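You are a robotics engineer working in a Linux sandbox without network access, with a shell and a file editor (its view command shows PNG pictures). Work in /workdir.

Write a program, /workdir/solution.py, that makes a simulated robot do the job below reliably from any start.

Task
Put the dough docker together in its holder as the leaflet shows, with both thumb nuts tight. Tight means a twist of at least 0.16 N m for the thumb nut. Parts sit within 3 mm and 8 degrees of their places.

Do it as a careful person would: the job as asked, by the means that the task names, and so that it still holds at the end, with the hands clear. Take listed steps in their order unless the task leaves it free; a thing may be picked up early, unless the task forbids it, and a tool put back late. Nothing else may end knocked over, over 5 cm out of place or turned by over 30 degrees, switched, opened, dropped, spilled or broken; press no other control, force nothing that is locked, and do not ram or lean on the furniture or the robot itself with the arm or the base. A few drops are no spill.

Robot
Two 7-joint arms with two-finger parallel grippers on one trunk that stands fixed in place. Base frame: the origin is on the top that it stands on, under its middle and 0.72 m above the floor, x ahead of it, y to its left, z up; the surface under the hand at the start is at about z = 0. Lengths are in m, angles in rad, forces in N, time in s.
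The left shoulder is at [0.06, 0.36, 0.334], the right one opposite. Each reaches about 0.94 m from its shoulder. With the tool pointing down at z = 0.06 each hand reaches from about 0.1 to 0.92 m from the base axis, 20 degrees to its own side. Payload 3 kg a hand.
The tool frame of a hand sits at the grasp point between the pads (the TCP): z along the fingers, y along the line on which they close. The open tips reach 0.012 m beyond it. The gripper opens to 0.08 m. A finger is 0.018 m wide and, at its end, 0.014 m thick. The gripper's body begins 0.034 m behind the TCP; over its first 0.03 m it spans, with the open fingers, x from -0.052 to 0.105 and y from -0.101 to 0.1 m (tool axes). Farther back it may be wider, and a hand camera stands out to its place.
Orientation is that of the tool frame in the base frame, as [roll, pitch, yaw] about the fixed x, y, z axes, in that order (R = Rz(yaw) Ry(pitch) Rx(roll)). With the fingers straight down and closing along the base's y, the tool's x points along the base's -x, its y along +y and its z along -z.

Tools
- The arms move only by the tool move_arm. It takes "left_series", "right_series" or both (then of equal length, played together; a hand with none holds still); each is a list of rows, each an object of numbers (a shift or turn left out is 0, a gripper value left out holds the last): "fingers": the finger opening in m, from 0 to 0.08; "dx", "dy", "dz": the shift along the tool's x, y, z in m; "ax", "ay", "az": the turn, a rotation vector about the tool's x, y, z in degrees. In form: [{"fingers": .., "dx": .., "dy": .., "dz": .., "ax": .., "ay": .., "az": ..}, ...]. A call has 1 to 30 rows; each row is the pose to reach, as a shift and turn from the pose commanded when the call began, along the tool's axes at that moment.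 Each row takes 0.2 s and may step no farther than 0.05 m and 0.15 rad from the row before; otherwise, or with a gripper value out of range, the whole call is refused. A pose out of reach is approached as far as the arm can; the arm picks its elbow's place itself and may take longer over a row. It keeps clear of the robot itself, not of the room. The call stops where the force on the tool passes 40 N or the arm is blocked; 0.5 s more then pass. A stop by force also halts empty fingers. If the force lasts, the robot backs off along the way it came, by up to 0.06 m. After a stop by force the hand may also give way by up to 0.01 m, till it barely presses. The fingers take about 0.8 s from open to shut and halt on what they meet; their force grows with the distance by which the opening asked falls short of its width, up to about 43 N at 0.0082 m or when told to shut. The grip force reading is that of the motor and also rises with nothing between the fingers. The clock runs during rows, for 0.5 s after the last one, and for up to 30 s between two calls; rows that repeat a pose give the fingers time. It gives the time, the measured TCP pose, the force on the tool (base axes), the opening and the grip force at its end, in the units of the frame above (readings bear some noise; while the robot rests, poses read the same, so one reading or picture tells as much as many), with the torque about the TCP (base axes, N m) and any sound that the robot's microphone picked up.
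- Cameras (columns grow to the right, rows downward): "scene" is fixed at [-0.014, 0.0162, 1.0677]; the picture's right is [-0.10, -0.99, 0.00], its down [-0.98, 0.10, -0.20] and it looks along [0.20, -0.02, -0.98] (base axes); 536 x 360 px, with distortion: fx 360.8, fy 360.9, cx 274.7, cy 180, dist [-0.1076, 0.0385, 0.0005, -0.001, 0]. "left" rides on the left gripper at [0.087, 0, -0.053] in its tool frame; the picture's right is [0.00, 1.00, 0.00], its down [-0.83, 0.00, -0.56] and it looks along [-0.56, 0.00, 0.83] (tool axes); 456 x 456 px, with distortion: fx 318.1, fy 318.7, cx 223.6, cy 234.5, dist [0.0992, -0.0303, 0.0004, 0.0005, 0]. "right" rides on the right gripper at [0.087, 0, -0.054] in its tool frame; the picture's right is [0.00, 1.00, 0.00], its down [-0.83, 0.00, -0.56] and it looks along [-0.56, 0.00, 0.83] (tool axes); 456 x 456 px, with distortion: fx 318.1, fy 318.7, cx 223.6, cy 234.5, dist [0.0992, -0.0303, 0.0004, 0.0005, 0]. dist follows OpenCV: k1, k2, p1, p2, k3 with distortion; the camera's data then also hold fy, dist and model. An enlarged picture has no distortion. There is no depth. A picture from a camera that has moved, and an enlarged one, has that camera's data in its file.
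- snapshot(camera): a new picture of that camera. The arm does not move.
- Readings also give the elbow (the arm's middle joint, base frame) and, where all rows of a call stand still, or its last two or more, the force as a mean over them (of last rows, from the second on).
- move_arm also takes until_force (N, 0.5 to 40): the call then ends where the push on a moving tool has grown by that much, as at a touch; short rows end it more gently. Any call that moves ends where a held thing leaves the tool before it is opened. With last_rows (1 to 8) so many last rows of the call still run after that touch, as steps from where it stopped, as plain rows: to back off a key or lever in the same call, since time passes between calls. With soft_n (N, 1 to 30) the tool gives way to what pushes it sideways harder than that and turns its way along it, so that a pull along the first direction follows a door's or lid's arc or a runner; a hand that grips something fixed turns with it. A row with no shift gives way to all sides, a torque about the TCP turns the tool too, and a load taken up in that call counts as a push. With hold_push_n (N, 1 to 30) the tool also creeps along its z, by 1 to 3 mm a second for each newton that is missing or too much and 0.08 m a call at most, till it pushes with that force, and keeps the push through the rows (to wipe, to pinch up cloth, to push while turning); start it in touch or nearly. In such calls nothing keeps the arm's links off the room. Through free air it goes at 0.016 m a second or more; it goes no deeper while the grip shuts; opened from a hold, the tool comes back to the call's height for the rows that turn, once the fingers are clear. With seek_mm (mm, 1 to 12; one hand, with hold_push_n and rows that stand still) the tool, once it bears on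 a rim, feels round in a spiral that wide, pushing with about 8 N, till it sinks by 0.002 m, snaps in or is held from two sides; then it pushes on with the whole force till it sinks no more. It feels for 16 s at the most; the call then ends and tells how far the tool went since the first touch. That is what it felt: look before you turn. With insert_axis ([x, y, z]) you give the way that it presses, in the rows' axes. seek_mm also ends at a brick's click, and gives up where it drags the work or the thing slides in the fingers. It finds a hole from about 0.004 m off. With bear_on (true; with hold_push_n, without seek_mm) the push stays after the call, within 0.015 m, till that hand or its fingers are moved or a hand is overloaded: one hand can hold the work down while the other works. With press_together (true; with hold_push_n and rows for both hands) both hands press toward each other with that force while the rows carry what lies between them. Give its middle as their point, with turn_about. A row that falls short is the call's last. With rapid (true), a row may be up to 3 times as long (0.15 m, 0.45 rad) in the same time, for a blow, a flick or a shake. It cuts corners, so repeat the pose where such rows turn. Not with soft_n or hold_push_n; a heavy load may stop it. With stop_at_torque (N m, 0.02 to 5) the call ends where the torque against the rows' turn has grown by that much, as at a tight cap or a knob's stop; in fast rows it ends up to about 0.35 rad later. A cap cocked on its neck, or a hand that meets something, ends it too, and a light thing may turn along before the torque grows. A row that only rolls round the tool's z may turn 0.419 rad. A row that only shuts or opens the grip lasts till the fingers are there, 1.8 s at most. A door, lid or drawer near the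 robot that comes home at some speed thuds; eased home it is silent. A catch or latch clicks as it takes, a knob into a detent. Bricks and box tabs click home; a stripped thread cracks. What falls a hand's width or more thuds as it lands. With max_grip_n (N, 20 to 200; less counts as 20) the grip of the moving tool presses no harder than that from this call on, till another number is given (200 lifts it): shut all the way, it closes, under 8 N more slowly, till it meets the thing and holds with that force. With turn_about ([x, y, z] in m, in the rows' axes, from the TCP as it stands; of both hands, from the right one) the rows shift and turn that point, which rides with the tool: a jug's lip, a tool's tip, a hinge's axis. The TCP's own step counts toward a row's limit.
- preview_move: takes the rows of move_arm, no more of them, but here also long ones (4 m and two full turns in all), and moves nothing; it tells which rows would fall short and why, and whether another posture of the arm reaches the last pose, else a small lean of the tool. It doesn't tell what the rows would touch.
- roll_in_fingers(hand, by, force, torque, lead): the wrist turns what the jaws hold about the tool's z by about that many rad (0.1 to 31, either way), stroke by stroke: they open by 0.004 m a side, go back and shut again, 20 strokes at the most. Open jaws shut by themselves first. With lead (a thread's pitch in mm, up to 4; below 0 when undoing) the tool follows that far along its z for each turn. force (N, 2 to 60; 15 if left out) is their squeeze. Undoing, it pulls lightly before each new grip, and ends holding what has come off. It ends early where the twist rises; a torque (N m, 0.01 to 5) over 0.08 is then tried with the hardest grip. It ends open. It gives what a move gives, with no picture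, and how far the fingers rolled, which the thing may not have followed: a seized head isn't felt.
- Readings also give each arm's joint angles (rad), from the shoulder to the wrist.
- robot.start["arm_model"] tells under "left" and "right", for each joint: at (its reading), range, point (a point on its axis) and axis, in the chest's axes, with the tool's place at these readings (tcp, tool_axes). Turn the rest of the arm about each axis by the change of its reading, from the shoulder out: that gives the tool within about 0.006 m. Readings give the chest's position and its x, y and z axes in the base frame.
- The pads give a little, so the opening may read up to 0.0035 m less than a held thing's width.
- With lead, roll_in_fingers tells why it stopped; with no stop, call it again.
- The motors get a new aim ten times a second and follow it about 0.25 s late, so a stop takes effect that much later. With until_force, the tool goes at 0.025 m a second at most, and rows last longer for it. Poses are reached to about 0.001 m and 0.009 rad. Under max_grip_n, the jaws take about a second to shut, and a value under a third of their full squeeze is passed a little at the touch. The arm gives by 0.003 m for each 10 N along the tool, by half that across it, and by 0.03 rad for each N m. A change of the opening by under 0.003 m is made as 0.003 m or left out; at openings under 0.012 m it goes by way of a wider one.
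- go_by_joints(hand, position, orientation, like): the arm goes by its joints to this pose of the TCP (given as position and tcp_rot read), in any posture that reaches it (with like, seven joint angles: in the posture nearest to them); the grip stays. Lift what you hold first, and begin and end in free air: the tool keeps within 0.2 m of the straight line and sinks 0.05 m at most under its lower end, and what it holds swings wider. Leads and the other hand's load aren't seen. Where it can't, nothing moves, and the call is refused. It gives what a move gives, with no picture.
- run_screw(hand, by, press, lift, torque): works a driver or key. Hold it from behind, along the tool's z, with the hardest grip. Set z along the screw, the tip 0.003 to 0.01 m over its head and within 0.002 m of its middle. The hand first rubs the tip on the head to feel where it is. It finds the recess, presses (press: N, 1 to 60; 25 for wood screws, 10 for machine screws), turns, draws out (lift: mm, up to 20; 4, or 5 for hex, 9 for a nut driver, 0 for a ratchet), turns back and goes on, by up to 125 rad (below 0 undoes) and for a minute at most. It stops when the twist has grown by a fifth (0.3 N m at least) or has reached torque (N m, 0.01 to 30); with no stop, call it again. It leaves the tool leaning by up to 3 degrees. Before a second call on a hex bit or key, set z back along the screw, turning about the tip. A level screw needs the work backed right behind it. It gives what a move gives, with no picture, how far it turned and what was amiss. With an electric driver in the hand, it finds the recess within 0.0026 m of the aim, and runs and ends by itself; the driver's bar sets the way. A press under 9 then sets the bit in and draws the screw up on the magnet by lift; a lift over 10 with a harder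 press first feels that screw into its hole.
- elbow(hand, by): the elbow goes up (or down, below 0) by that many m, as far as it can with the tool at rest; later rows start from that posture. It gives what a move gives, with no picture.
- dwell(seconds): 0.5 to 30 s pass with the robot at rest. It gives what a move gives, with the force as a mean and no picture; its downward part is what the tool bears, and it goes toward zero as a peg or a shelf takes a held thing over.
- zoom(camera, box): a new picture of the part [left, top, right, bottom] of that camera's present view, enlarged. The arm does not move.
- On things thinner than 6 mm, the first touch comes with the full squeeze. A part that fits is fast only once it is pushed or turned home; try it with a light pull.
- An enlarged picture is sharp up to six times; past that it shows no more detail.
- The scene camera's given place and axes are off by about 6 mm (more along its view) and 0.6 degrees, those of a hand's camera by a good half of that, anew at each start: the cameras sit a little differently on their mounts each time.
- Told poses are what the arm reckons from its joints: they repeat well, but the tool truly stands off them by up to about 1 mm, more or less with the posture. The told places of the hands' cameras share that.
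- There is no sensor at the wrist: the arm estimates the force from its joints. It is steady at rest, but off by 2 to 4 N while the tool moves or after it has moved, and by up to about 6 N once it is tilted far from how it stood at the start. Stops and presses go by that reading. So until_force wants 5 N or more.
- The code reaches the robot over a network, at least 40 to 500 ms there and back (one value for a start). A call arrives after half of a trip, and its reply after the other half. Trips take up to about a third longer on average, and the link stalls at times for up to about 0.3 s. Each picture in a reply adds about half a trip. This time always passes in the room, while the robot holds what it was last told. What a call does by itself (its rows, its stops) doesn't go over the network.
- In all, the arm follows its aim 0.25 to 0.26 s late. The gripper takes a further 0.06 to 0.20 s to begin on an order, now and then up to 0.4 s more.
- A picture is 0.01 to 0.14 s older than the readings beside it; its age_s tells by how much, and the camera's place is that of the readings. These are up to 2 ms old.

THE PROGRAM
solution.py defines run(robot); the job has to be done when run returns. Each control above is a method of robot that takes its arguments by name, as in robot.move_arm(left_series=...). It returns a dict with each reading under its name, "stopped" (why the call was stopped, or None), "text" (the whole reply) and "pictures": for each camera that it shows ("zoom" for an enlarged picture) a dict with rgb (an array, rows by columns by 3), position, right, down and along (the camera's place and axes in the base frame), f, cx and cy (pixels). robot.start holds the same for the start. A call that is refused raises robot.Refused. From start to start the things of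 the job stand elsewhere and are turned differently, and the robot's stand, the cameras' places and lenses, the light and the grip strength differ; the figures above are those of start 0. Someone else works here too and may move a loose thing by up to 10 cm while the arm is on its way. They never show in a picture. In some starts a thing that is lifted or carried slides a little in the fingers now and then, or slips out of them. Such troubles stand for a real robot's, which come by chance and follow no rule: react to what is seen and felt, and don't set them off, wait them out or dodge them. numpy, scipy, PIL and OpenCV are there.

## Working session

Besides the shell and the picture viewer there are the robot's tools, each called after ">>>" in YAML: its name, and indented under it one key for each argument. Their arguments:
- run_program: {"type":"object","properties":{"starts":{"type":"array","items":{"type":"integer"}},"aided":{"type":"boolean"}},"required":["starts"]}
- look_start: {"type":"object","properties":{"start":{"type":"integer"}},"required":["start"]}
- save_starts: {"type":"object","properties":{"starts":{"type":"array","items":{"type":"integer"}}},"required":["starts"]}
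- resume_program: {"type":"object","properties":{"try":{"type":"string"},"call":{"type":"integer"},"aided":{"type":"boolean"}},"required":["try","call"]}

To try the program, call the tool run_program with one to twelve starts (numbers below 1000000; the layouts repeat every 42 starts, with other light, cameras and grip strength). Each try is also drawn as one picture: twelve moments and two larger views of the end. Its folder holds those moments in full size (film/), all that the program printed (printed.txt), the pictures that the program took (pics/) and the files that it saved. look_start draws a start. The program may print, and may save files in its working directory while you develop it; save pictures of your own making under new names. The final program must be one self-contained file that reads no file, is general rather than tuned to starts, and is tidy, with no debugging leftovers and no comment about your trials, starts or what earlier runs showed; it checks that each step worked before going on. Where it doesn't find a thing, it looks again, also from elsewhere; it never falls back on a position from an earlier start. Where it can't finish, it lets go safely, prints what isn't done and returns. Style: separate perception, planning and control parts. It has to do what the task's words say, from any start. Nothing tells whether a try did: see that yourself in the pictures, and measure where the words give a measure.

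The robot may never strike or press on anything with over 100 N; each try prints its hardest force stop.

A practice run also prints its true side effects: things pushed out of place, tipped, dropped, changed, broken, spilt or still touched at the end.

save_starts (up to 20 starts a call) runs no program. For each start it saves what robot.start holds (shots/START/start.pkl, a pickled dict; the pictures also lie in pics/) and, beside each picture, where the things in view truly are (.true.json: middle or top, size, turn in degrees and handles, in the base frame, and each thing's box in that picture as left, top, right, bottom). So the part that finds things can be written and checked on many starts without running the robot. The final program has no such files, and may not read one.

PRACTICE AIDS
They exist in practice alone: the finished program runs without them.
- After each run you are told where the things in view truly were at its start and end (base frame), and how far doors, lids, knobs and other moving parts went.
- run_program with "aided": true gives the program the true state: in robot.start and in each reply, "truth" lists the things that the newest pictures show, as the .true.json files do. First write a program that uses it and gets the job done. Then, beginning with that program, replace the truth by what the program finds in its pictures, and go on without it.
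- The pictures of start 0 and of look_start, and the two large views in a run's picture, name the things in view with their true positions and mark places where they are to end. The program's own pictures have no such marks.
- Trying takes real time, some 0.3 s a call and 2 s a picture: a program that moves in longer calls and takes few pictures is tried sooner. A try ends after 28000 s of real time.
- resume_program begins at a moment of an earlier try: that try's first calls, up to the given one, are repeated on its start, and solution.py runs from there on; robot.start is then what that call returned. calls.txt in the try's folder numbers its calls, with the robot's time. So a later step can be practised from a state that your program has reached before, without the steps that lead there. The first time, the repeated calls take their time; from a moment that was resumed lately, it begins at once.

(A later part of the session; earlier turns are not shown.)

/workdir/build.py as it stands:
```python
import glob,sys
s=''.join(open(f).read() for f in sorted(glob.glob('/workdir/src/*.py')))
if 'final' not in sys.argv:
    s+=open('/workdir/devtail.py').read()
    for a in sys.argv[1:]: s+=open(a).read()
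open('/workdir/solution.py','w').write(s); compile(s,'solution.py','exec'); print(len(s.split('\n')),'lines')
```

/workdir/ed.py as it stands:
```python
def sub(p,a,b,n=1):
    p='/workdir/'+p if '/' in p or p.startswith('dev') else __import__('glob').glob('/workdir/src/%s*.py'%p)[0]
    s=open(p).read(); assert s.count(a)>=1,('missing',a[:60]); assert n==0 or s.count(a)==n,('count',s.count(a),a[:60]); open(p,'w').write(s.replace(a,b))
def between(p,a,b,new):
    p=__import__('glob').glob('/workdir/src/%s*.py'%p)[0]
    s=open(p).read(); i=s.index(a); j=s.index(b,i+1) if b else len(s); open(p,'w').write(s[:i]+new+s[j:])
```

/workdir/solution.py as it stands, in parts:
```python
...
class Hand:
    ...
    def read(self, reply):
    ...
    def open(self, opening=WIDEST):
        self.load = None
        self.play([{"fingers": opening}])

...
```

```bash
cd /workdir && sed -n 118,130p src/b_models.py; sed -n 140,148p src/d_survey.py; python3 build.py final && python3 -m pyflakes solution.py 2>&1 | head; python3 - <<'EOF'
import ast,re
s=open('/workdir/solution.py').read(); t=ast.parse(s)
names=set()
for n in ast.walk(t):
    if isinstance(n,(ast.FunctionDef,ast.ClassDef)): names.add(n.name)
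for n in t.body:
    if isinstance(n,ast.Assign):
        for x in ast.walk(n.targets[0]):
            if isinstance(x,ast.Name): names.add(x.id)
print([n for n in names if len(re.findall(r'\b%s\b'%n,s))<2])
EOF
timeout 550 python3 t5.py "range(0,8)" | tail -20
```

```text
    def curves(self, eye):
        found = [circle(self.bore, 0), circle(self.bore, 0), circle(self.face, 0), circle(self.face, -self.head),
                 *flanks((0, 0, -1), (0, 0, 1 - self.head), (self.radius, self.radius), eye)]
        if eye[2] < 0.4 * np.linalg.norm(eye):
            found += [segment((x, y, -1), (x, y, 1 - self.head), 1.2) for x, y, _ in circle(self.radius, 0)[0][::5]]
            found += [circle(self.bore, -self.height), circle(self.neck, -self.height),
                      circle(self.neck, -self.head - 0.3),
                      *flanks((0, 0, -self.head), (0, 0, -self.height), (self.neck, self.neck), eye, 0.4)]
        return found

    def contains(self, points):
        return in_tube(points, self.bore, np.where(points[..., 2] > -self.head, self.face, self.neck), -self.height, 0)

    What lies within the hull of the `known` points is left out.
    """
    shift, near = before.plane_map(0.01) @ np.linalg.inv(view.plane_map(0.01)), np.ones((3, 3), np.uint8)
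    old = cv2.warpPerspective(before.tints, shift, view.image.shape[1::-1],
                              flags=cv2.WARP_INVERSE_MAP | cv2.INTER_LINEAR,
                              borderMode=cv2.BORDER_REPLICATE)
    change = view.tints - np.clip(view.tints, cv2.erode(old, near), cv2.dilate(old, near))
    red, blue, brighter = view.tints[..., 0], view.tints[..., 1], change[..., 2]
2244 lines
python3.13: No module named pyflakes
['__matmul__']
    0 wheel [0.28  0.243] [0.05  0.223] ('right', 53, 0, 0.069, 0.057, 0.3) slide 
 1 collar [0.221 0.101] [-0.059  0.031] ('right', 10, -18, 0.08, 0.025, 5.7) slide 
 1 wheel [0.142 0.252] [-0.138  0.182] ('right', 118, -25, 0.069, 0.057, 3.7) slide (('right', 118, -25, 0.069, 0.057, 3.7), array([ 0.013, -0.058]))
    1 wheel [0.155 0.194] [-0.125  0.124] ('right', 88, 0, 0.069, 0.057, 0.1) slide 
 1 wheel [0.248 0.33 ] [-0.032  0.26 ] ('left', -55, 44, 0.069, 0.057, 2.1) slide (('left', -55, 44, 0.069, 0.057, 2.1), array([ 0.021, -0.056]))
    1 wheel [0.269 0.274] [-0.011  0.204] ('right', 95, 0, 0.069, 0.057, 0.3) slide 
 3 wheel [0.108 0.035] [-0.122  0.015] ('right', -151, -18, 0.069, 0.057, 1.8) slide (('right', -151, -18, 0.069, 0.057, 1.8), array([0.019, 0.005]))
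    3 wheel [0.127 0.04 ] [-0.103  0.02 ] ('right', -151, -10, 0.069, 0.057, 1.3) slide 
 3 wheel [0.065 0.2  ] [-0.165  0.18 ] ('right', 138, -25, 0.069, 0.057, 2.7) slide (('right', 138, -25, 0.069, 0.057, 2.7), array([ 0.036, -0.018]))
    3 wheel [0.101 0.182] [-0.129  0.162] ('right', -42, 30, 0.069, 0.057, 1.3) slide (('right', -42, 30, 0.069, 0.057, 1.3), array([0.04 , 0.002]))
    3 wheel [0.141 0.184] [-0.089  0.164] ('right', 78, 0, 0.069, 0.057, 0.3) slide 
 3 wheel [0.605 0.164] [0.375 0.144] ('left', -18, -25, 0.069, 0.057, 1.2) slide (('left', -18, -25, 0.069, 0.057, 1.2), array([-0.027,  0.053]))
    3 wheel [0.578 0.217] [0.348 0.197] ('left', -18, 0, 0.069, 0.057, 0.0) slide 
 4 wheel [0.454 0.053] [0.174 0.083] ('left', -108, -18, 0.069, 0.057, 1.2) slide (('left', -108, -18, 0.069, 0.057, 1.2), array([0.022, 0.034]))
    4 wheel [0.476 0.087] [0.195 0.117] ('left', -138, 0, 0.069, 0.057, 0.1) slide 
 4 wheel [0.354 0.247] [0.074 0.277] ('left', -78, 44, 0.069, 0.057, 1.3) slide (('left', -78, 44, 0.069, 0.057, 1.3), array([-0.002, -0.04 ]))
    4 wheel [0.352 0.207] [0.072 0.237] ('right', 72, 0, 0.069, 0.057, 0.3) slide 
 6 wheel [0.179 0.306] [-0.101  0.236] ('right', 170, -30, 0.08, 0.057, 6.4) slide (('left', -70, 48, 0.08, 0.057, 7.5), array([ 0.054, -0.025]))
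    6 wheel [0.233 0.281] [-0.047  0.211] ('right', 140, 0, 0.069, 0.057, 0.5) slide 
[(0, 80), (14, 25), (44, 10), (-18, 3), (-25, 5), (-10, 0), (30, 1), (-30, 1)] 113.42724609375
```

```bash
cd /workdir && python3 - <<'EOF'
from ed import *
sub('d','''                              flags=cv2.WARP_INVERSE_MAP | cv2.INTER_LINEAR,
                              borderMode=cv2.BORDER_REPLICATE)''','''                              flags=cv2.WARP_INVERSE_MAP | cv2.INTER_LINEAR, borderMode=cv2.BORDER_REPLICATE)''')
EOF
python3 build.py
```

```text
2354 lines
```

>>> run_program:
  starts: [46,47,48,49,50,51,52,53,54,55]

```text
start 46: the program ran to its end; ended at 1409 s after 808 calls; force stops 1, the hardest at 49 N; side effects: none; picture: runs/037_start46/film.png
truly, at the start (base frame, m): brass collar middle [0.098, -0.159, 0.005], turned 143.0 degrees; pin wheel middle [0.454, 0.053, 0.005], turned 57.0 degrees; red spacer middle [0.21, -0.141, 0.005], turned 55.0 degrees; pin wheel middle [0.166, 0.001, 0.005], turned 164.0 degrees; red spacer middle [0.125, -0.264, 0.005], turned 0.0 degrees; pin wheel middle [0.498, 0.188, 0.005], turned -28.0 degrees; red spacer middle [0.347, -0.311, 0.005], turned -70.0 degrees; pin wheel middle [0.315, 0.105, 0.005], turned 62.0 degrees; red spacer middle [0.255, -0.263, 0.005], turned -29.0 degrees; pin wheel middle [0.354, 0.248, 0.005], turned -3.0 degrees; red spacer middle [0.26, -0.192, 0.005], turned -114.0 degrees; pin wheel middle [0.429, -0.133, 0.005], turned -87.0 degrees; brass collar middle [0.525, 0.096, 0.005], turned 101.0 degrees; side plate middle [0.438, -0.212, 0.005], turned -78.0 degrees; thumb nut middle [0.183, 0.149, 0.008], turned 150.0 degrees; thumb nut middle [0.323, -0.105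, 0.008], turned 12.0 degrees
truly, at the end (base frame, m): pin wheel middle [0.28, -0.03, 0.089], turned 168.0 degrees; pin wheel middle [0.28, -0.029, 0.032], turned -61.0 degrees; pin wheel middle [0.28, -0.03, 0.126], turned -16.0 degrees; pin wheel middle [0.28, -0.03, 0.051], turned 137.0 degrees; pin wheel middle [0.28, -0.03, 0.108], turned -91.0 degrees; pin wheel middle [0.28, -0.03, 0.07], turned -178.0 degrees; brass collar middle [0.28, -0.03, 0.135], turned 158.0 degrees; side plate middle [0.305, -0.029, 0.148], turned -90.0 degrees; thumb nut middle [0.28, -0.029, 0.161], turned 124.0 degrees; thumb nut middle [0.332, -0.03, 0.161], turned 139.0 degrees; docker frame middle [0.373, -0.03, 0.086], turned -90.0 degrees; chilli jar middle [0.255, 0.32, 0.043], turned -92.0 degrees; garlic jar middle [0.34, 0.32, 0.043], turned -88.0 degrees; docker leaflet middle [0.612, -0.245, 0.12], turned -93.0 degrees; oil cruet middle [0.425, 0.32, 0.063], turned -85.0 degrees
the nut slipped out of the left hand
A nut is tight with 0.22 N m.
A nut is tight with 0.23 N m.

start 47: the program ran to its end; ended at 910 s after 669 calls; force stops 0; side effects: none; picture: runs/037_start47/film.png
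truly, at the start (base frame, m): brass collar middle [0.398, -0.113, 0.005], turned -164.0 degrees; pin wheel middle [0.204, 0.264, 0.005], turned -15.0 degrees; red spacer middle [0.265, -0.013, 0.005], turned -160.0 degrees; pin wheel middle [0.173, 0.007, 0.005], turned 93.0 degrees; red spacer middle [0.403, -0.169, 0.005], turned -151.0 degrees; pin wheel middle [0.351, 0.182, 0.005], turned 115.0 degrees; red spacer middle [0.189, 0.124, 0.005], turned 88.0 degrees; pin wheel middle [0.258, 0.163, 0.005], turned -15.0 degrees; red spacer middle [0.165, -0.12, 0.005], turned 10.0 degrees; pin wheel middle [0.569, 0.103, 0.005], turned -170.0 degrees; red spacer middle [0.302, -0.159, 0.005], turned -162.0 degrees; pin wheel middle [0.446, 0.215, 0.005], turned -169.0 degrees; brass collar middle [0.52, 0.187, 0.005], turned 76.0 degrees; side plate middle [0.35, -0.238, 0.005], turned -95.0 degrees; thumb nut middle [0.347, -0.095, 0.008], turned -139.0 degrees; thumb nut middle [0.254, -0.085, 0.008], turned -67.0 degrees
truly, at the end (base frame, m): pin wheel middle [0.281, 0.07, 0.089], turned -165.0 degrees; pin wheel middle [0.281, 0.071, 0.051], turned 45.0 degrees; pin wheel middle [0.28, 0.071, 0.07], turned 30.0 degrees; pin wheel middle [0.28, 0.07, 0.032], turned -151.0 degrees; pin wheel middle [0.281, 0.07, 0.126], turned -78.0 degrees; pin wheel middle [0.281, 0.07, 0.108], turned 147.0 degrees; brass collar middle [0.281, 0.07, 0.135], turned 60.0 degrees; side plate middle [0.306, 0.07, 0.148], turned -91.0 degrees; thumb nut middle [0.28, 0.071, 0.161], turned -167.0 degrees; thumb nut middle [0.332, 0.07, 0.161], turned -95.0 degrees; docker frame middle [0.374, 0.07, 0.086], turned -90.0 degrees; chilli jar middle [0.255, 0.42, 0.043], turned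 -92.0 degrees; garlic jar middle [0.34, 0.42, 0.043], turned -88.0 degrees; oil cruet middle [0.425, 0.42, 0.063], turned -85.0 degrees
A nut is tight with 0.24 N m.
A nut is tight with 0.23 N m.

start 48: the program ran to its end; ended at 1666 s after 1105 calls; force stops 0; side effects: none; picture: runs/037_start48/film.png
truly, at the start (base frame, m): brass collar middle [0.365, -0.09, 0.005], turned -50.0 degrees; pin wheel middle [0.179, 0.306, 0.005], turned 95.0 degrees; red spacer middle [0.317, 0.227, 0.005], turned -79.0 degrees; pin wheel middle [0.175, 0.212, 0.005], turned -76.0 degrees; red spacer middle [0.267, -0.027, 0.005], turned 35.0 degrees; pin wheel middle [0.136, 0.044, 0.005], turned 130.0 degrees; red spacer middle [0.471, -0.031, 0.005], turned 127.0 degrees; pin wheel middle [0.551, 0.136, 0.005], turned 172.0 degrees; pin wheel middle [0.44, 0.185, 0.005], turned 153.0 degrees; red spacer middle [0.287, 0.182, 0.005], turned 159.0 degrees; pin wheel middle [0.492, 0.296, 0.005], turned 61.0 degrees; brass collar middle [0.404, -0.177, 0.005], turned -14.0 degrees; side plate middle [0.264, -0.152, 0.005], turned -9.0 degrees; thumb nut middle [0.183, -0.068, 0.008], turned 33.0 degrees; thumb nut middle [0.173, 0.116, 0.008], turned 82.0 degrees; docker leaflet middle [0.61, -0.153, 0.12], turned -88.0 degrees
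truly, at the end (base frame, m): brass collar middle [0.28, 0.07, 0.024], turned -58.0 degrees; pin wheel middle [0.28, 0.069, 0.126], turned -88.0 degrees; red spacer middle [0.281, 0.07, 0.079], turned 10.0 degrees; pin wheel middle [0.28, 0.07, 0.051], turned 165.0 degrees; red spacer middle [0.281, 0.07, 0.042], turned -13.0 degrees; pin wheel middle [0.281, 0.07, 0.032], turned -120.0 degrees; red spacer middle [0.28, 0.069, 0.117], turned -178.0 degrees; pin wheel middle [0.28, 0.07, 0.089], turned -105.0 degrees; red spacer middle [0.28, 0.07, 0.098], turned -120.0 degrees; pin wheel middle [0.281, 0.07, 0.07], turned -90.0 degrees; red spacer middle [0.28, 0.07, 0.061], turned 123.0 degrees; pin wheel middle [0.28, 0.069, 0.108], turned 60.0 degrees; brass collar middle [0.28, 0.069, 0.135], turned -2.0 degrees; side plate middle [0.307, 0.07, 0.148], turned 90.0 degrees; thumb nut middle [0.32, 0.1, 0.029], turned 74.0 degrees; thumb nut middle [0.333, 0.07, 0.161], turned 53.0 degrees
the wheel slipped out of the right hand
the wheel slipped out of the right hand
A nut is tight with 0.28 N m.
the nut does not go on; trying again
the nut does not go on; trying again
the nut does not go on; trying again
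the nut does not go on; trying again
the nut does not go on; trying again
the nut does not go on; trying again
Not done, because no nut is in sight. Still to do: nut.

start 49: the program ran to its end; ended at 1069 s after 712 calls; force stops 0; side effects: none; picture: runs/037_start49/film.png
truly, at the start (base frame, m): brass collar middle [0.178, 0.05, 0.005], turned -130.0 degrees; pin wheel middle [0.261, 0.086, 0.005], turned -13.0 degrees; red spacer middle [0.062, -0.181, 0.005], turned -98.0 degrees; pin wheel middle [0.125, 0.132, 0.005], turned 119.0 degrees; red spacer middle [0.064, -0.086, 0.005], turned 62.0 degrees; pin wheel middle [0.222, -0.152, 0.005], turned 81.0 degrees; red spacer middle [0.421, -0.114, 0.005], turned 24.0 degrees; pin wheel middle [0.409, 0.169, 0.005], turned 40.0 degrees; red spacer middle [0.408, -0.327, 0.005], turned -56.0 degrees; pin wheel middle [0.367, 0.068, 0.005], turned -118.0 degrees; red spacer middle [0.268, -0.263, 0.005], turned -25.0 degrees; pin wheel middle [0.572, 0.234, 0.005], turned -52.0 degrees; brass collar middle [0.515, 0.016, 0.005], turned -8.0 degrees; side plate middle [0.35, -0.157, 0.005], turned -87.0 degrees; thumb nut middle [0.317, -0.224, 0.008], turned -27.0 degrees; thumb nut middle [0.074, -0.133, 0.008], turned 20.0 degrees
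truly, at the end (base frame, m): pin wheel middle [0.279, -0.03, 0.126], turned -45.0 degrees; brass collar middle [0.279, -0.03, 0.135], turned -83.0 degrees; side plate middle [0.305, -0.03, 0.148], turned -91.0 degrees; thumb nut middle [0.331, -0.03, 0.161], turned -56.0 degrees; thumb nut middle [0.279, -0.029, 0.161], turned -10.0 degrees; docker frame middle [0.373, -0.03, 0.086], turned -90.0 degrees; oil cruet middle [0.425, 0.32, 0.063], turned -85.0 degrees; docker leaflet middle [0.599, -0.266, 0.12], turned -89.0 degrees
A nut is tight with 0.29 N m.
A nut is tight with 0.26 N m.

start 50: the program ran to its end; ended at 1237 s after 703 calls; force stops 0; side effects: none; picture: runs/037_start50/film.png
truly, at the start (base frame, m): brass collar middle [0.447, -0.13, 0.005], turned 61.0 degrees; pin wheel middle [0.188, -0.183, 0.005], turned -169.0 degrees; red spacer middle [0.135, 0.041, 0.005], turned -53.0 degrees; pin wheel middle [0.162, 0.232, 0.005], turned -115.0 degrees; red spacer middle [0.182, 0.017, 0.005], turned -74.0 degrees; pin wheel middle [0.56, 0.013, 0.005], turned -113.0 degrees; red spacer middle [0.217, 0.093, 0.005], turned 10.0 degrees; pin wheel middle [0.139, -0.09, 0.005], turned -29.0 degrees; red spacer middle [0.166, 0.132, 0.005], turned 62.0 degrees; pin wheel middle [0.449, 0.091, 0.005], turned 78.0 degrees; red spacer middle [0.306, -0.296, 0.005], turned 171.0 degrees; pin wheel middle [0.433, 0.22, 0.005], turned 21.0 degrees; brass collar middle [0.328, 0.052, 0.005], turned 160.0 degrees; side plate middle [0.411, -0.261, 0.005], turned -40.0 degrees; thumb nut middle [0.352, -0.179, 0.008], turned 168.0 degrees; thumb nut middle [0.275, -0.215, 0.008], turned 40.0 degrees
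truly, at the end (base frame, m): brass collar middle [0.28, -0.029, 0.135], turned 112.0 degrees; pin wheel middle [0.28, -0.03, 0.051], turned -166.0 degrees; pin wheel middle [0.279, -0.029, 0.108], turned 150.0 degrees; pin wheel middle [0.28, -0.029, 0.089], turned -15.0 degrees; pin wheel middle [0.28, -0.03, 0.032], turned -2.0 degrees; pin wheel middle [0.28, -0.029, 0.07], turned 119.0 degrees; pin wheel middle [0.28, -0.029, 0.126], turned -75.0 degrees; side plate middle [0.306, -0.029, 0.148], turned -90.0 degrees; thumb nut middle [0.332, -0.029, 0.161], turned 136.0 degrees; thumb nut middle [0.28, -0.029, 0.161], turned 9.0 degrees; docker frame middle [0.374, -0.03, 0.086], turned -90.0 degrees; chilli jar middle [0.255, 0.32, 0.043], turned -92.0 degrees; oil cruet middle [0.425, 0.32, 0.063], turned -85.0 degrees; docker leaflet middle [0.588, -0.285, 0.12], turned -91.0 degrees
A nut is tight with 0.30 N m.
A nut is tight with 0.26 N m.

start 51: the program ran to its end; ended at 1270 s after 759 calls; force stops 0; side effects: none; picture: runs/037_start51/film.png
truly, at the start (base frame, m): brass collar middle [0.298, -0.256, 0.005], turned -74.0 degrees; pin wheel middle [0.496, 0.234, 0.005], turned -67.0 degrees; red spacer middle [0.245, -0.135, 0.005], turned -34.0 degrees; pin wheel middle [0.104, 0.207, 0.005], turned -79.0 degrees; red spacer middle [0.388, -0.251, 0.005], turned 80.0 degrees; pin wheel middle [0.119, 0.106, 0.005], turned -87.0 degrees; red spacer middle [0.086, -0.127, 0.005], turned 178.0 degrees; pin wheel middle [0.335, 0.24, 0.005], turned -35.0 degrees; red spacer middle [0.251, -0.212, 0.005], turned -132.0 degrees; pin wheel middle [0.239, 0.116, 0.005], turned -78.0 degrees; red spacer middle [0.331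, -0.05, 0.005], turned -145.0 degrees; pin wheel middle [0.46, 0.129, 0.005], turned -172.0 degrees; brass collar middle [0.286, -0.087, 0.005], turned -81.0 degrees; side plate middle [0.399, -0.117, 0.005], turned 153.0 degrees; thumb nut middle [0.211, -0.06, 0.008], turned -57.0 degrees; thumb nut middle [0.155, -0.076, 0.008], turned -99.0 degrees
truly, at the end (base frame, m): brass collar middle [0.229, 0.02, 0.135], turned -73.0 degrees; pin wheel middle [0.229, 0.02, 0.126], turned -76.0 degrees; pin wheel middle [0.23, 0.021, 0.07], turned 150.0 degrees; pin wheel middle [0.229, 0.021, 0.051], turned -107.0 degrees; pin wheel middle [0.229, 0.02, 0.089], turned -104.0 degrees; pin wheel middle [0.23, 0.021, 0.032], turned 120.0 degrees; pin wheel middle [0.229, 0.02, 0.108], turned -61.0 degrees; side plate middle [0.255, 0.02, 0.148], turned -92.0 degrees; thumb nut middle [0.23, 0.021, 0.161], turned 64.0 degrees; thumb nut middle [0.282, 0.02, 0.161], turned -160.0 degrees; docker frame middle [0.323, 0.02, 0.086], turned -90.0 degrees; chilli jar middle [0.205, 0.37, 0.043], turned -92.0 degrees; garlic jar middle [0.29, 0.37, 0.043], turned -88.0 degrees; docker leaflet middle [0.569, -0.173, 0.12], turned -91.0 degrees; oil cruet middle [0.375, 0.37, 0.063], turned -85.0 degrees
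A nut is tight with 0.27 N m.
A nut is tight with 0.18 N m.

start 52: the program ran to its end; ended at 1371 s after 822 calls; force stops 0; side effects: none; picture: runs/037_start52/film.png
truly, at the start (base frame, m): brass collar middle [0.115, -0.02, 0.005], turned 43.0 degrees; pin wheel middle [0.62, 0.005, 0.005], turned -164.0 degrees; red spacer middle [0.305, -0.09, 0.005], turned 28.0 degrees; pin wheel middle [0.148, 0.236, 0.005], turned 68.0 degrees; red spacer middle [0.152, 0.063, 0.005], turned 61.0 degrees; pin wheel middle [0.29, 0.075, 0.005], turned -118.0 degrees; red spacer middle [0.124, -0.102, 0.005], turned -121.0 degrees; pin wheel middle [0.398, 0.212, 0.005], turned 134.0 degrees; red spacer middle [0.199, -0.291, 0.005], turned -86.0 degrees; pin wheel middle [0.43, 0.086, 0.005], turned 160.0 degrees; red spacer middle [0.311, -0.162, 0.005], turned 89.0 degrees; pin wheel middle [0.199, -0.123, 0.005], turned -27.0 degrees; brass collar middle [0.275, 0.153, 0.005], turned -143.0 degrees; side plate middle [0.371, -0.132, 0.005], turned 20.0 degrees; thumb nut middle [0.066, -0.124, 0.008], turned -145.0 degrees; thumb nut middle [0.307, -0.263, 0.008], turned 44.0 degrees
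truly, at the end (base frame, m): brass collar middle [0.28, -0.029, 0.135], turned -49.0 degrees; pin wheel middle [0.28, -0.029, 0.126], turned -167.0 degrees; pin wheel middle [0.28, -0.03, 0.032], turned 121.0 degrees; side plate middle [0.305, -0.029, 0.148], turned -90.0 degrees; thumb nut middle [0.332, -0.03, 0.161], turned -159.0 degrees; thumb nut middle [0.28, -0.029, 0.161], turned 17.0 degrees; oil cruet middle [0.425, 0.32, 0.063], turned -85.0 degrees
the wheel slipped out of the left hand
the spacer slipped out of the left hand
the wheel slipped out of the right hand
A nut is tight with 0.23 N m.
A nut is tight with 0.24 N m.

start 53: the program ran to its end; ended at 1030 s after 716 calls; force stops 0; side effects: none; picture: runs/037_start53/film.png
truly, at the start (base frame, m): brass collar middle [0.353, -0.233, 0.005], turned 0.0 degrees; pin wheel middle [0.159, 0.01, 0.005], turned 0.0 degrees; red spacer middle [0.532, -0.023, 0.005], turned 70.0 degrees; pin wheel middle [0.234, 0.238, 0.005], turned 47.0 degrees; red spacer middle [0.368, -0.125, 0.005], turned 161.0 degrees; pin wheel middle [0.271, 0.136, 0.005], turned 92.0 degrees; red spacer middle [0.285, -0.18, 0.005], turned 90.0 degrees; pin wheel middle [0.653, 0.068, 0.005], turned 171.0 degrees; red spacer middle [0.369, -0.318, 0.005], turned 78.0 degrees; pin wheel middle [0.415, 0.094, 0.005], turned -65.0 degrees; red spacer middle [0.378, -0.179, 0.005], turned -12.0 degrees; pin wheel middle [0.371, 0.202, 0.005], turned -98.0 degrees; brass collar middle [0.167, -0.225, 0.005], turned -126.0 degrees; side plate middle [0.288, -0.123, 0.005], turned -62.0 degrees; thumb nut middle [0.435, -0.347, 0.008], turned 20.0 degrees; thumb nut middle [0.269, 0.029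, 0.008], turned 81.0 degrees
truly, at the end (base frame, m): pin wheel middle [0.28, -0.03, 0.032], turned -60.0 degrees; red spacer middle [0.279, -0.03, 0.098], turned 101.0 degrees; pin wheel middle [0.28, -0.029, 0.108], turned -1.0 degrees; pin wheel middle [0.28, -0.029, 0.051], turned 105.0 degrees; pin wheel middle [0.28, -0.03, 0.126], turned 165.0 degrees; pin wheel middle [0.28, -0.029, 0.07], turned -30.0 degrees; pin wheel middle [0.28, -0.029, 0.089], turned -165.0 degrees; brass collar middle [0.28, -0.029, 0.135], turned -23.0 degrees; side plate middle [0.305, -0.03, 0.148], turned -91.0 degrees; thumb nut middle [0.279, -0.03, 0.161], turned -14.0 degrees; thumb nut middle [0.331, -0.03, 0.161], turned -14.0 degrees; docker frame middle [0.373, -0.03, 0.086], turned -90.0 degrees; chilli jar middle [0.255, 0.32, 0.043], turned -92.0 degrees; garlic jar middle [0.34, 0.32, 0.043], turned -88.0 degrees; oil cruet middle [0.425, 0.32, 0.063], turned -85.0 degrees
A nut is tight with 0.23 N m.
A nut is tight with 0.23 N m.

start 54: the program ran to its end; ended at 1210 s after 810 calls; force stops 0; side effects: none; picture: runs/037_start54/film.png
truly, at the start (base frame, m): brass collar middle [0.385, -0.05, 0.005], turned -101.0 degrees; pin wheel middle [0.146, 0.136, 0.005], turned 75.0 degrees; red spacer middle [0.291, -0.109, 0.005], turned 7.0 degrees; pin wheel middle [0.335, 0.276, 0.005], turned -95.0 degrees; red spacer middle [0.315, -0.198, 0.005], turned 12.0 degrees; pin wheel middle [0.445, 0.211, 0.005], turned 141.0 degrees; red spacer middle [0.155, -0.245, 0.005], turned -169.0 degrees; pin wheel middle [0.205, 0.224, 0.005], turned -109.0 degrees; red spacer middle [0.293, 0.191, 0.005], turned 4.0 degrees;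 pin wheel middle [0.235, 0.315, 0.005], turned -88.0 degrees; red spacer middle [0.536, 0.047, 0.005], turned -12.0 degrees; pin wheel middle [0.56, 0.342, 0.005], turned 62.0 degrees; brass collar middle [0.239, -0.013, 0.005], turned 118.0 degrees; side plate middle [0.43, -0.106, 0.005], turned -101.0 degrees; thumb nut middle [0.294, -0.041, 0.008], turned -179.0 degrees; thumb nut middle [0.292, -0.152, 0.008], turned 0.0 degrees
truly, at the end (base frame, m): brass collar middle [0.28, 0.07, 0.135], turned -158.0 degrees; pin wheel middle [0.28, 0.07, 0.126], turned 77.0 degrees; side plate middle [0.306, 0.07, 0.148], turned -91.0 degrees; thumb nut middle [0.332, 0.07, 0.161], turned 97.0 degrees; thumb nut middle [0.28, 0.071, 0.161], turned -24.0 degrees; docker frame middle [0.374, 0.07, 0.086], turned -91.0 degrees; oil cruet middle [0.425, 0.42, 0.063], turned -85.0 degrees
the wheel slipped out of the right hand
the wheel slipped out of the left hand
A nut is tight with 0.16 N m.
A nut is tight with 0.24 N m.

start 55: the program ran to its end; ended at 1072 s after 686 calls; force stops 0; side effects: none; picture: runs/037_start55/film.png
truly, at the start (base frame, m): brass collar middle [0.183, -0.025, 0.005], turned -147.0 degrees; pin wheel middle [0.178, 0.058, 0.005], turned -93.0 degrees; red spacer middle [0.332, -0.174, 0.005], turned 103.0 degrees; pin wheel middle [0.549, 0.133, 0.005], turned 21.0 degrees; red spacer middle [0.38, -0.128, 0.005], turned -14.0 degrees; pin wheel middle [0.274, 0.176, 0.005], turned 130.0 degrees; red spacer middle [0.225, -0.193, 0.005], turned 115.0 degrees; pin wheel middle [0.165, 0.163, 0.005], turned -123.0 degrees; red spacer middle [0.444, -0.222, 0.005], turned 85.0 degrees; pin wheel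 middle [0.441, 0.193, 0.005], turned 127.0 degrees; red spacer middle [0.379, -0.036, 0.005], turned -27.0 degrees; pin wheel middle [0.499, 0.299, 0.005], turned 162.0 degrees; brass collar middle [0.288, -0.079, 0.005], turned 56.0 degrees; side plate middle [0.44, -0.084, 0.005], turned 168.0 degrees; thumb nut middle [0.277, -0.266, 0.008], turned -142.0 degrees; thumb nut middle [0.282, -0.215, 0.008], turned 72.0 degrees
truly, at the end (base frame, m): brass collar middle [0.279, 0.07, 0.135], turned 141.0 degrees; pin wheel middle [0.279, 0.071, 0.108], turned 120.0 degrees; pin wheel middle [0.279, 0.07, 0.126], turned 164.0 degrees; side plate middle [0.305, 0.071, 0.148], turned 89.0 degrees; thumb nut middle [0.279, 0.071, 0.161], turned -174.0 degrees; thumb nut middle [0.331, 0.07, 0.161], turned 17.0 degrees; docker frame middle [0.373, 0.07, 0.086], turned -90.0 degrees; oil cruet middle [0.425, 0.42, 0.063], turned -85.0 degrees
A nut is tight with 0.24 N m.
A nut is tight with 0.32 N m.
```

```bash
cd /workdir; L=runs/037_start48/dev.log; grep -n ">> put_on\|>> tighten\|<< tighten\|<< lower\|>> put_down\|>> search\|STRAY" $L | tail -40
```

```text
450: 500.2 >> put_on ['spacer', 0, 0.0]
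481: 541.8 << lower True trim [0. 0. 0.]
493: 544.3 >> put_on ['wheel', 0, 0.0]
520: 580.0 << lower True trim [0. 0. 0.]
532: 582.4 >> put_on ['spacer', 0, 0.0]
560: 626.9 << lower True trim [0. 0. 0.]
572: 629.8 >> put_on ['wheel', 0, 0.2617993877991494]
596: 657.0 << lower True trim [0. 0. 0.]
608: 659.5 >> put_on ['collar', 0, 0.0]
633: 686.4 << lower True trim [0. 0. 0.]
645: 688.9 >> put_on ['plate', 0, 0.0]
673: 725.9 << lower True trim [0. 0. 0.]
680: 728.4 >> put_on ['nut', 1]
711: 768.5 << lower True trim [0. 0. 0.]
718: 771.5 >> tighten []
842: 890.4 << tighten 0.28 seat 169.7
843: 890.4 >> put_on ['nut', 0]
873: 927.2 << lower True trim [0. 0. 0.]
888: 934.9 >> search ['nut']
903: 962.1 >> put_down []
943:1025.3 << lower True trim [0. 0. 0.]
958:1032.9 >> search ['nut']
990:1099.0 << best_way nut ASTRAY [337.8, 267.2, 2.8] y-0.2 l179.8 -> left [341.0, 266.4, 16.2] h-15.0 t48.0 o38 w26 cost 9.44 None
1000:1138.1 >> put_down []
1010:1161.5 << best_way nut ASTRAY [246.7, -53.6, 14.1] y171.6 l102.0 -> left [249.3, -58.2, 23.0] h-60.0 t-18.0 o38 w26 cost 4.07 None
1016:1188.6 >> put_down []
1067:1248.5 << lower False trim [0. 0. 0.]
1109:1279.3 << lower False trim [0. 0. 0.]
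1152:1310.6 << lower False trim [0. 0. 0.]
1154:1311.8 >> put_down []
1209:1383.2 << lower False trim [0. 0. 0.]
1248:1412.9 << lower False trim [0. 0. 0.]
1290:1445.2 << lower False trim [0. 0. 0.]
1292:1446.3 >> put_down []
1322:1484.5 << lower True trim [0. 0. 0.]
1337:1492.4 >> search ['nut']
1370:1568.8 STRAY nut [1059, 1061, 1063, 1065] spot [0.286, 0.092, 0.012] -> 0.25 [0.288, 0.09, 0.032] lean 111 truth []
1375:1590.5 STRAY nut [1067, 1069, 1071, 1073] spot [0.294, 0.03, 0.012] -> 0.28 [0.281, 0.045, 0.029] lean 54 truth []
1380:1611.9 STRAY nut [1075, 1077, 1079, 1081] spot [0.307, -0.001, 0.012] -> 0.25 [0.324, 0.02, 0.023] lean 94 truth []
1385:1632.3 STRAY nut [1083, 1085, 1087, 1089] spot [0.309, 0.067, 0.012] -> 0.58 [0.321, 0.097, 0.033] lean 19 truth []
```

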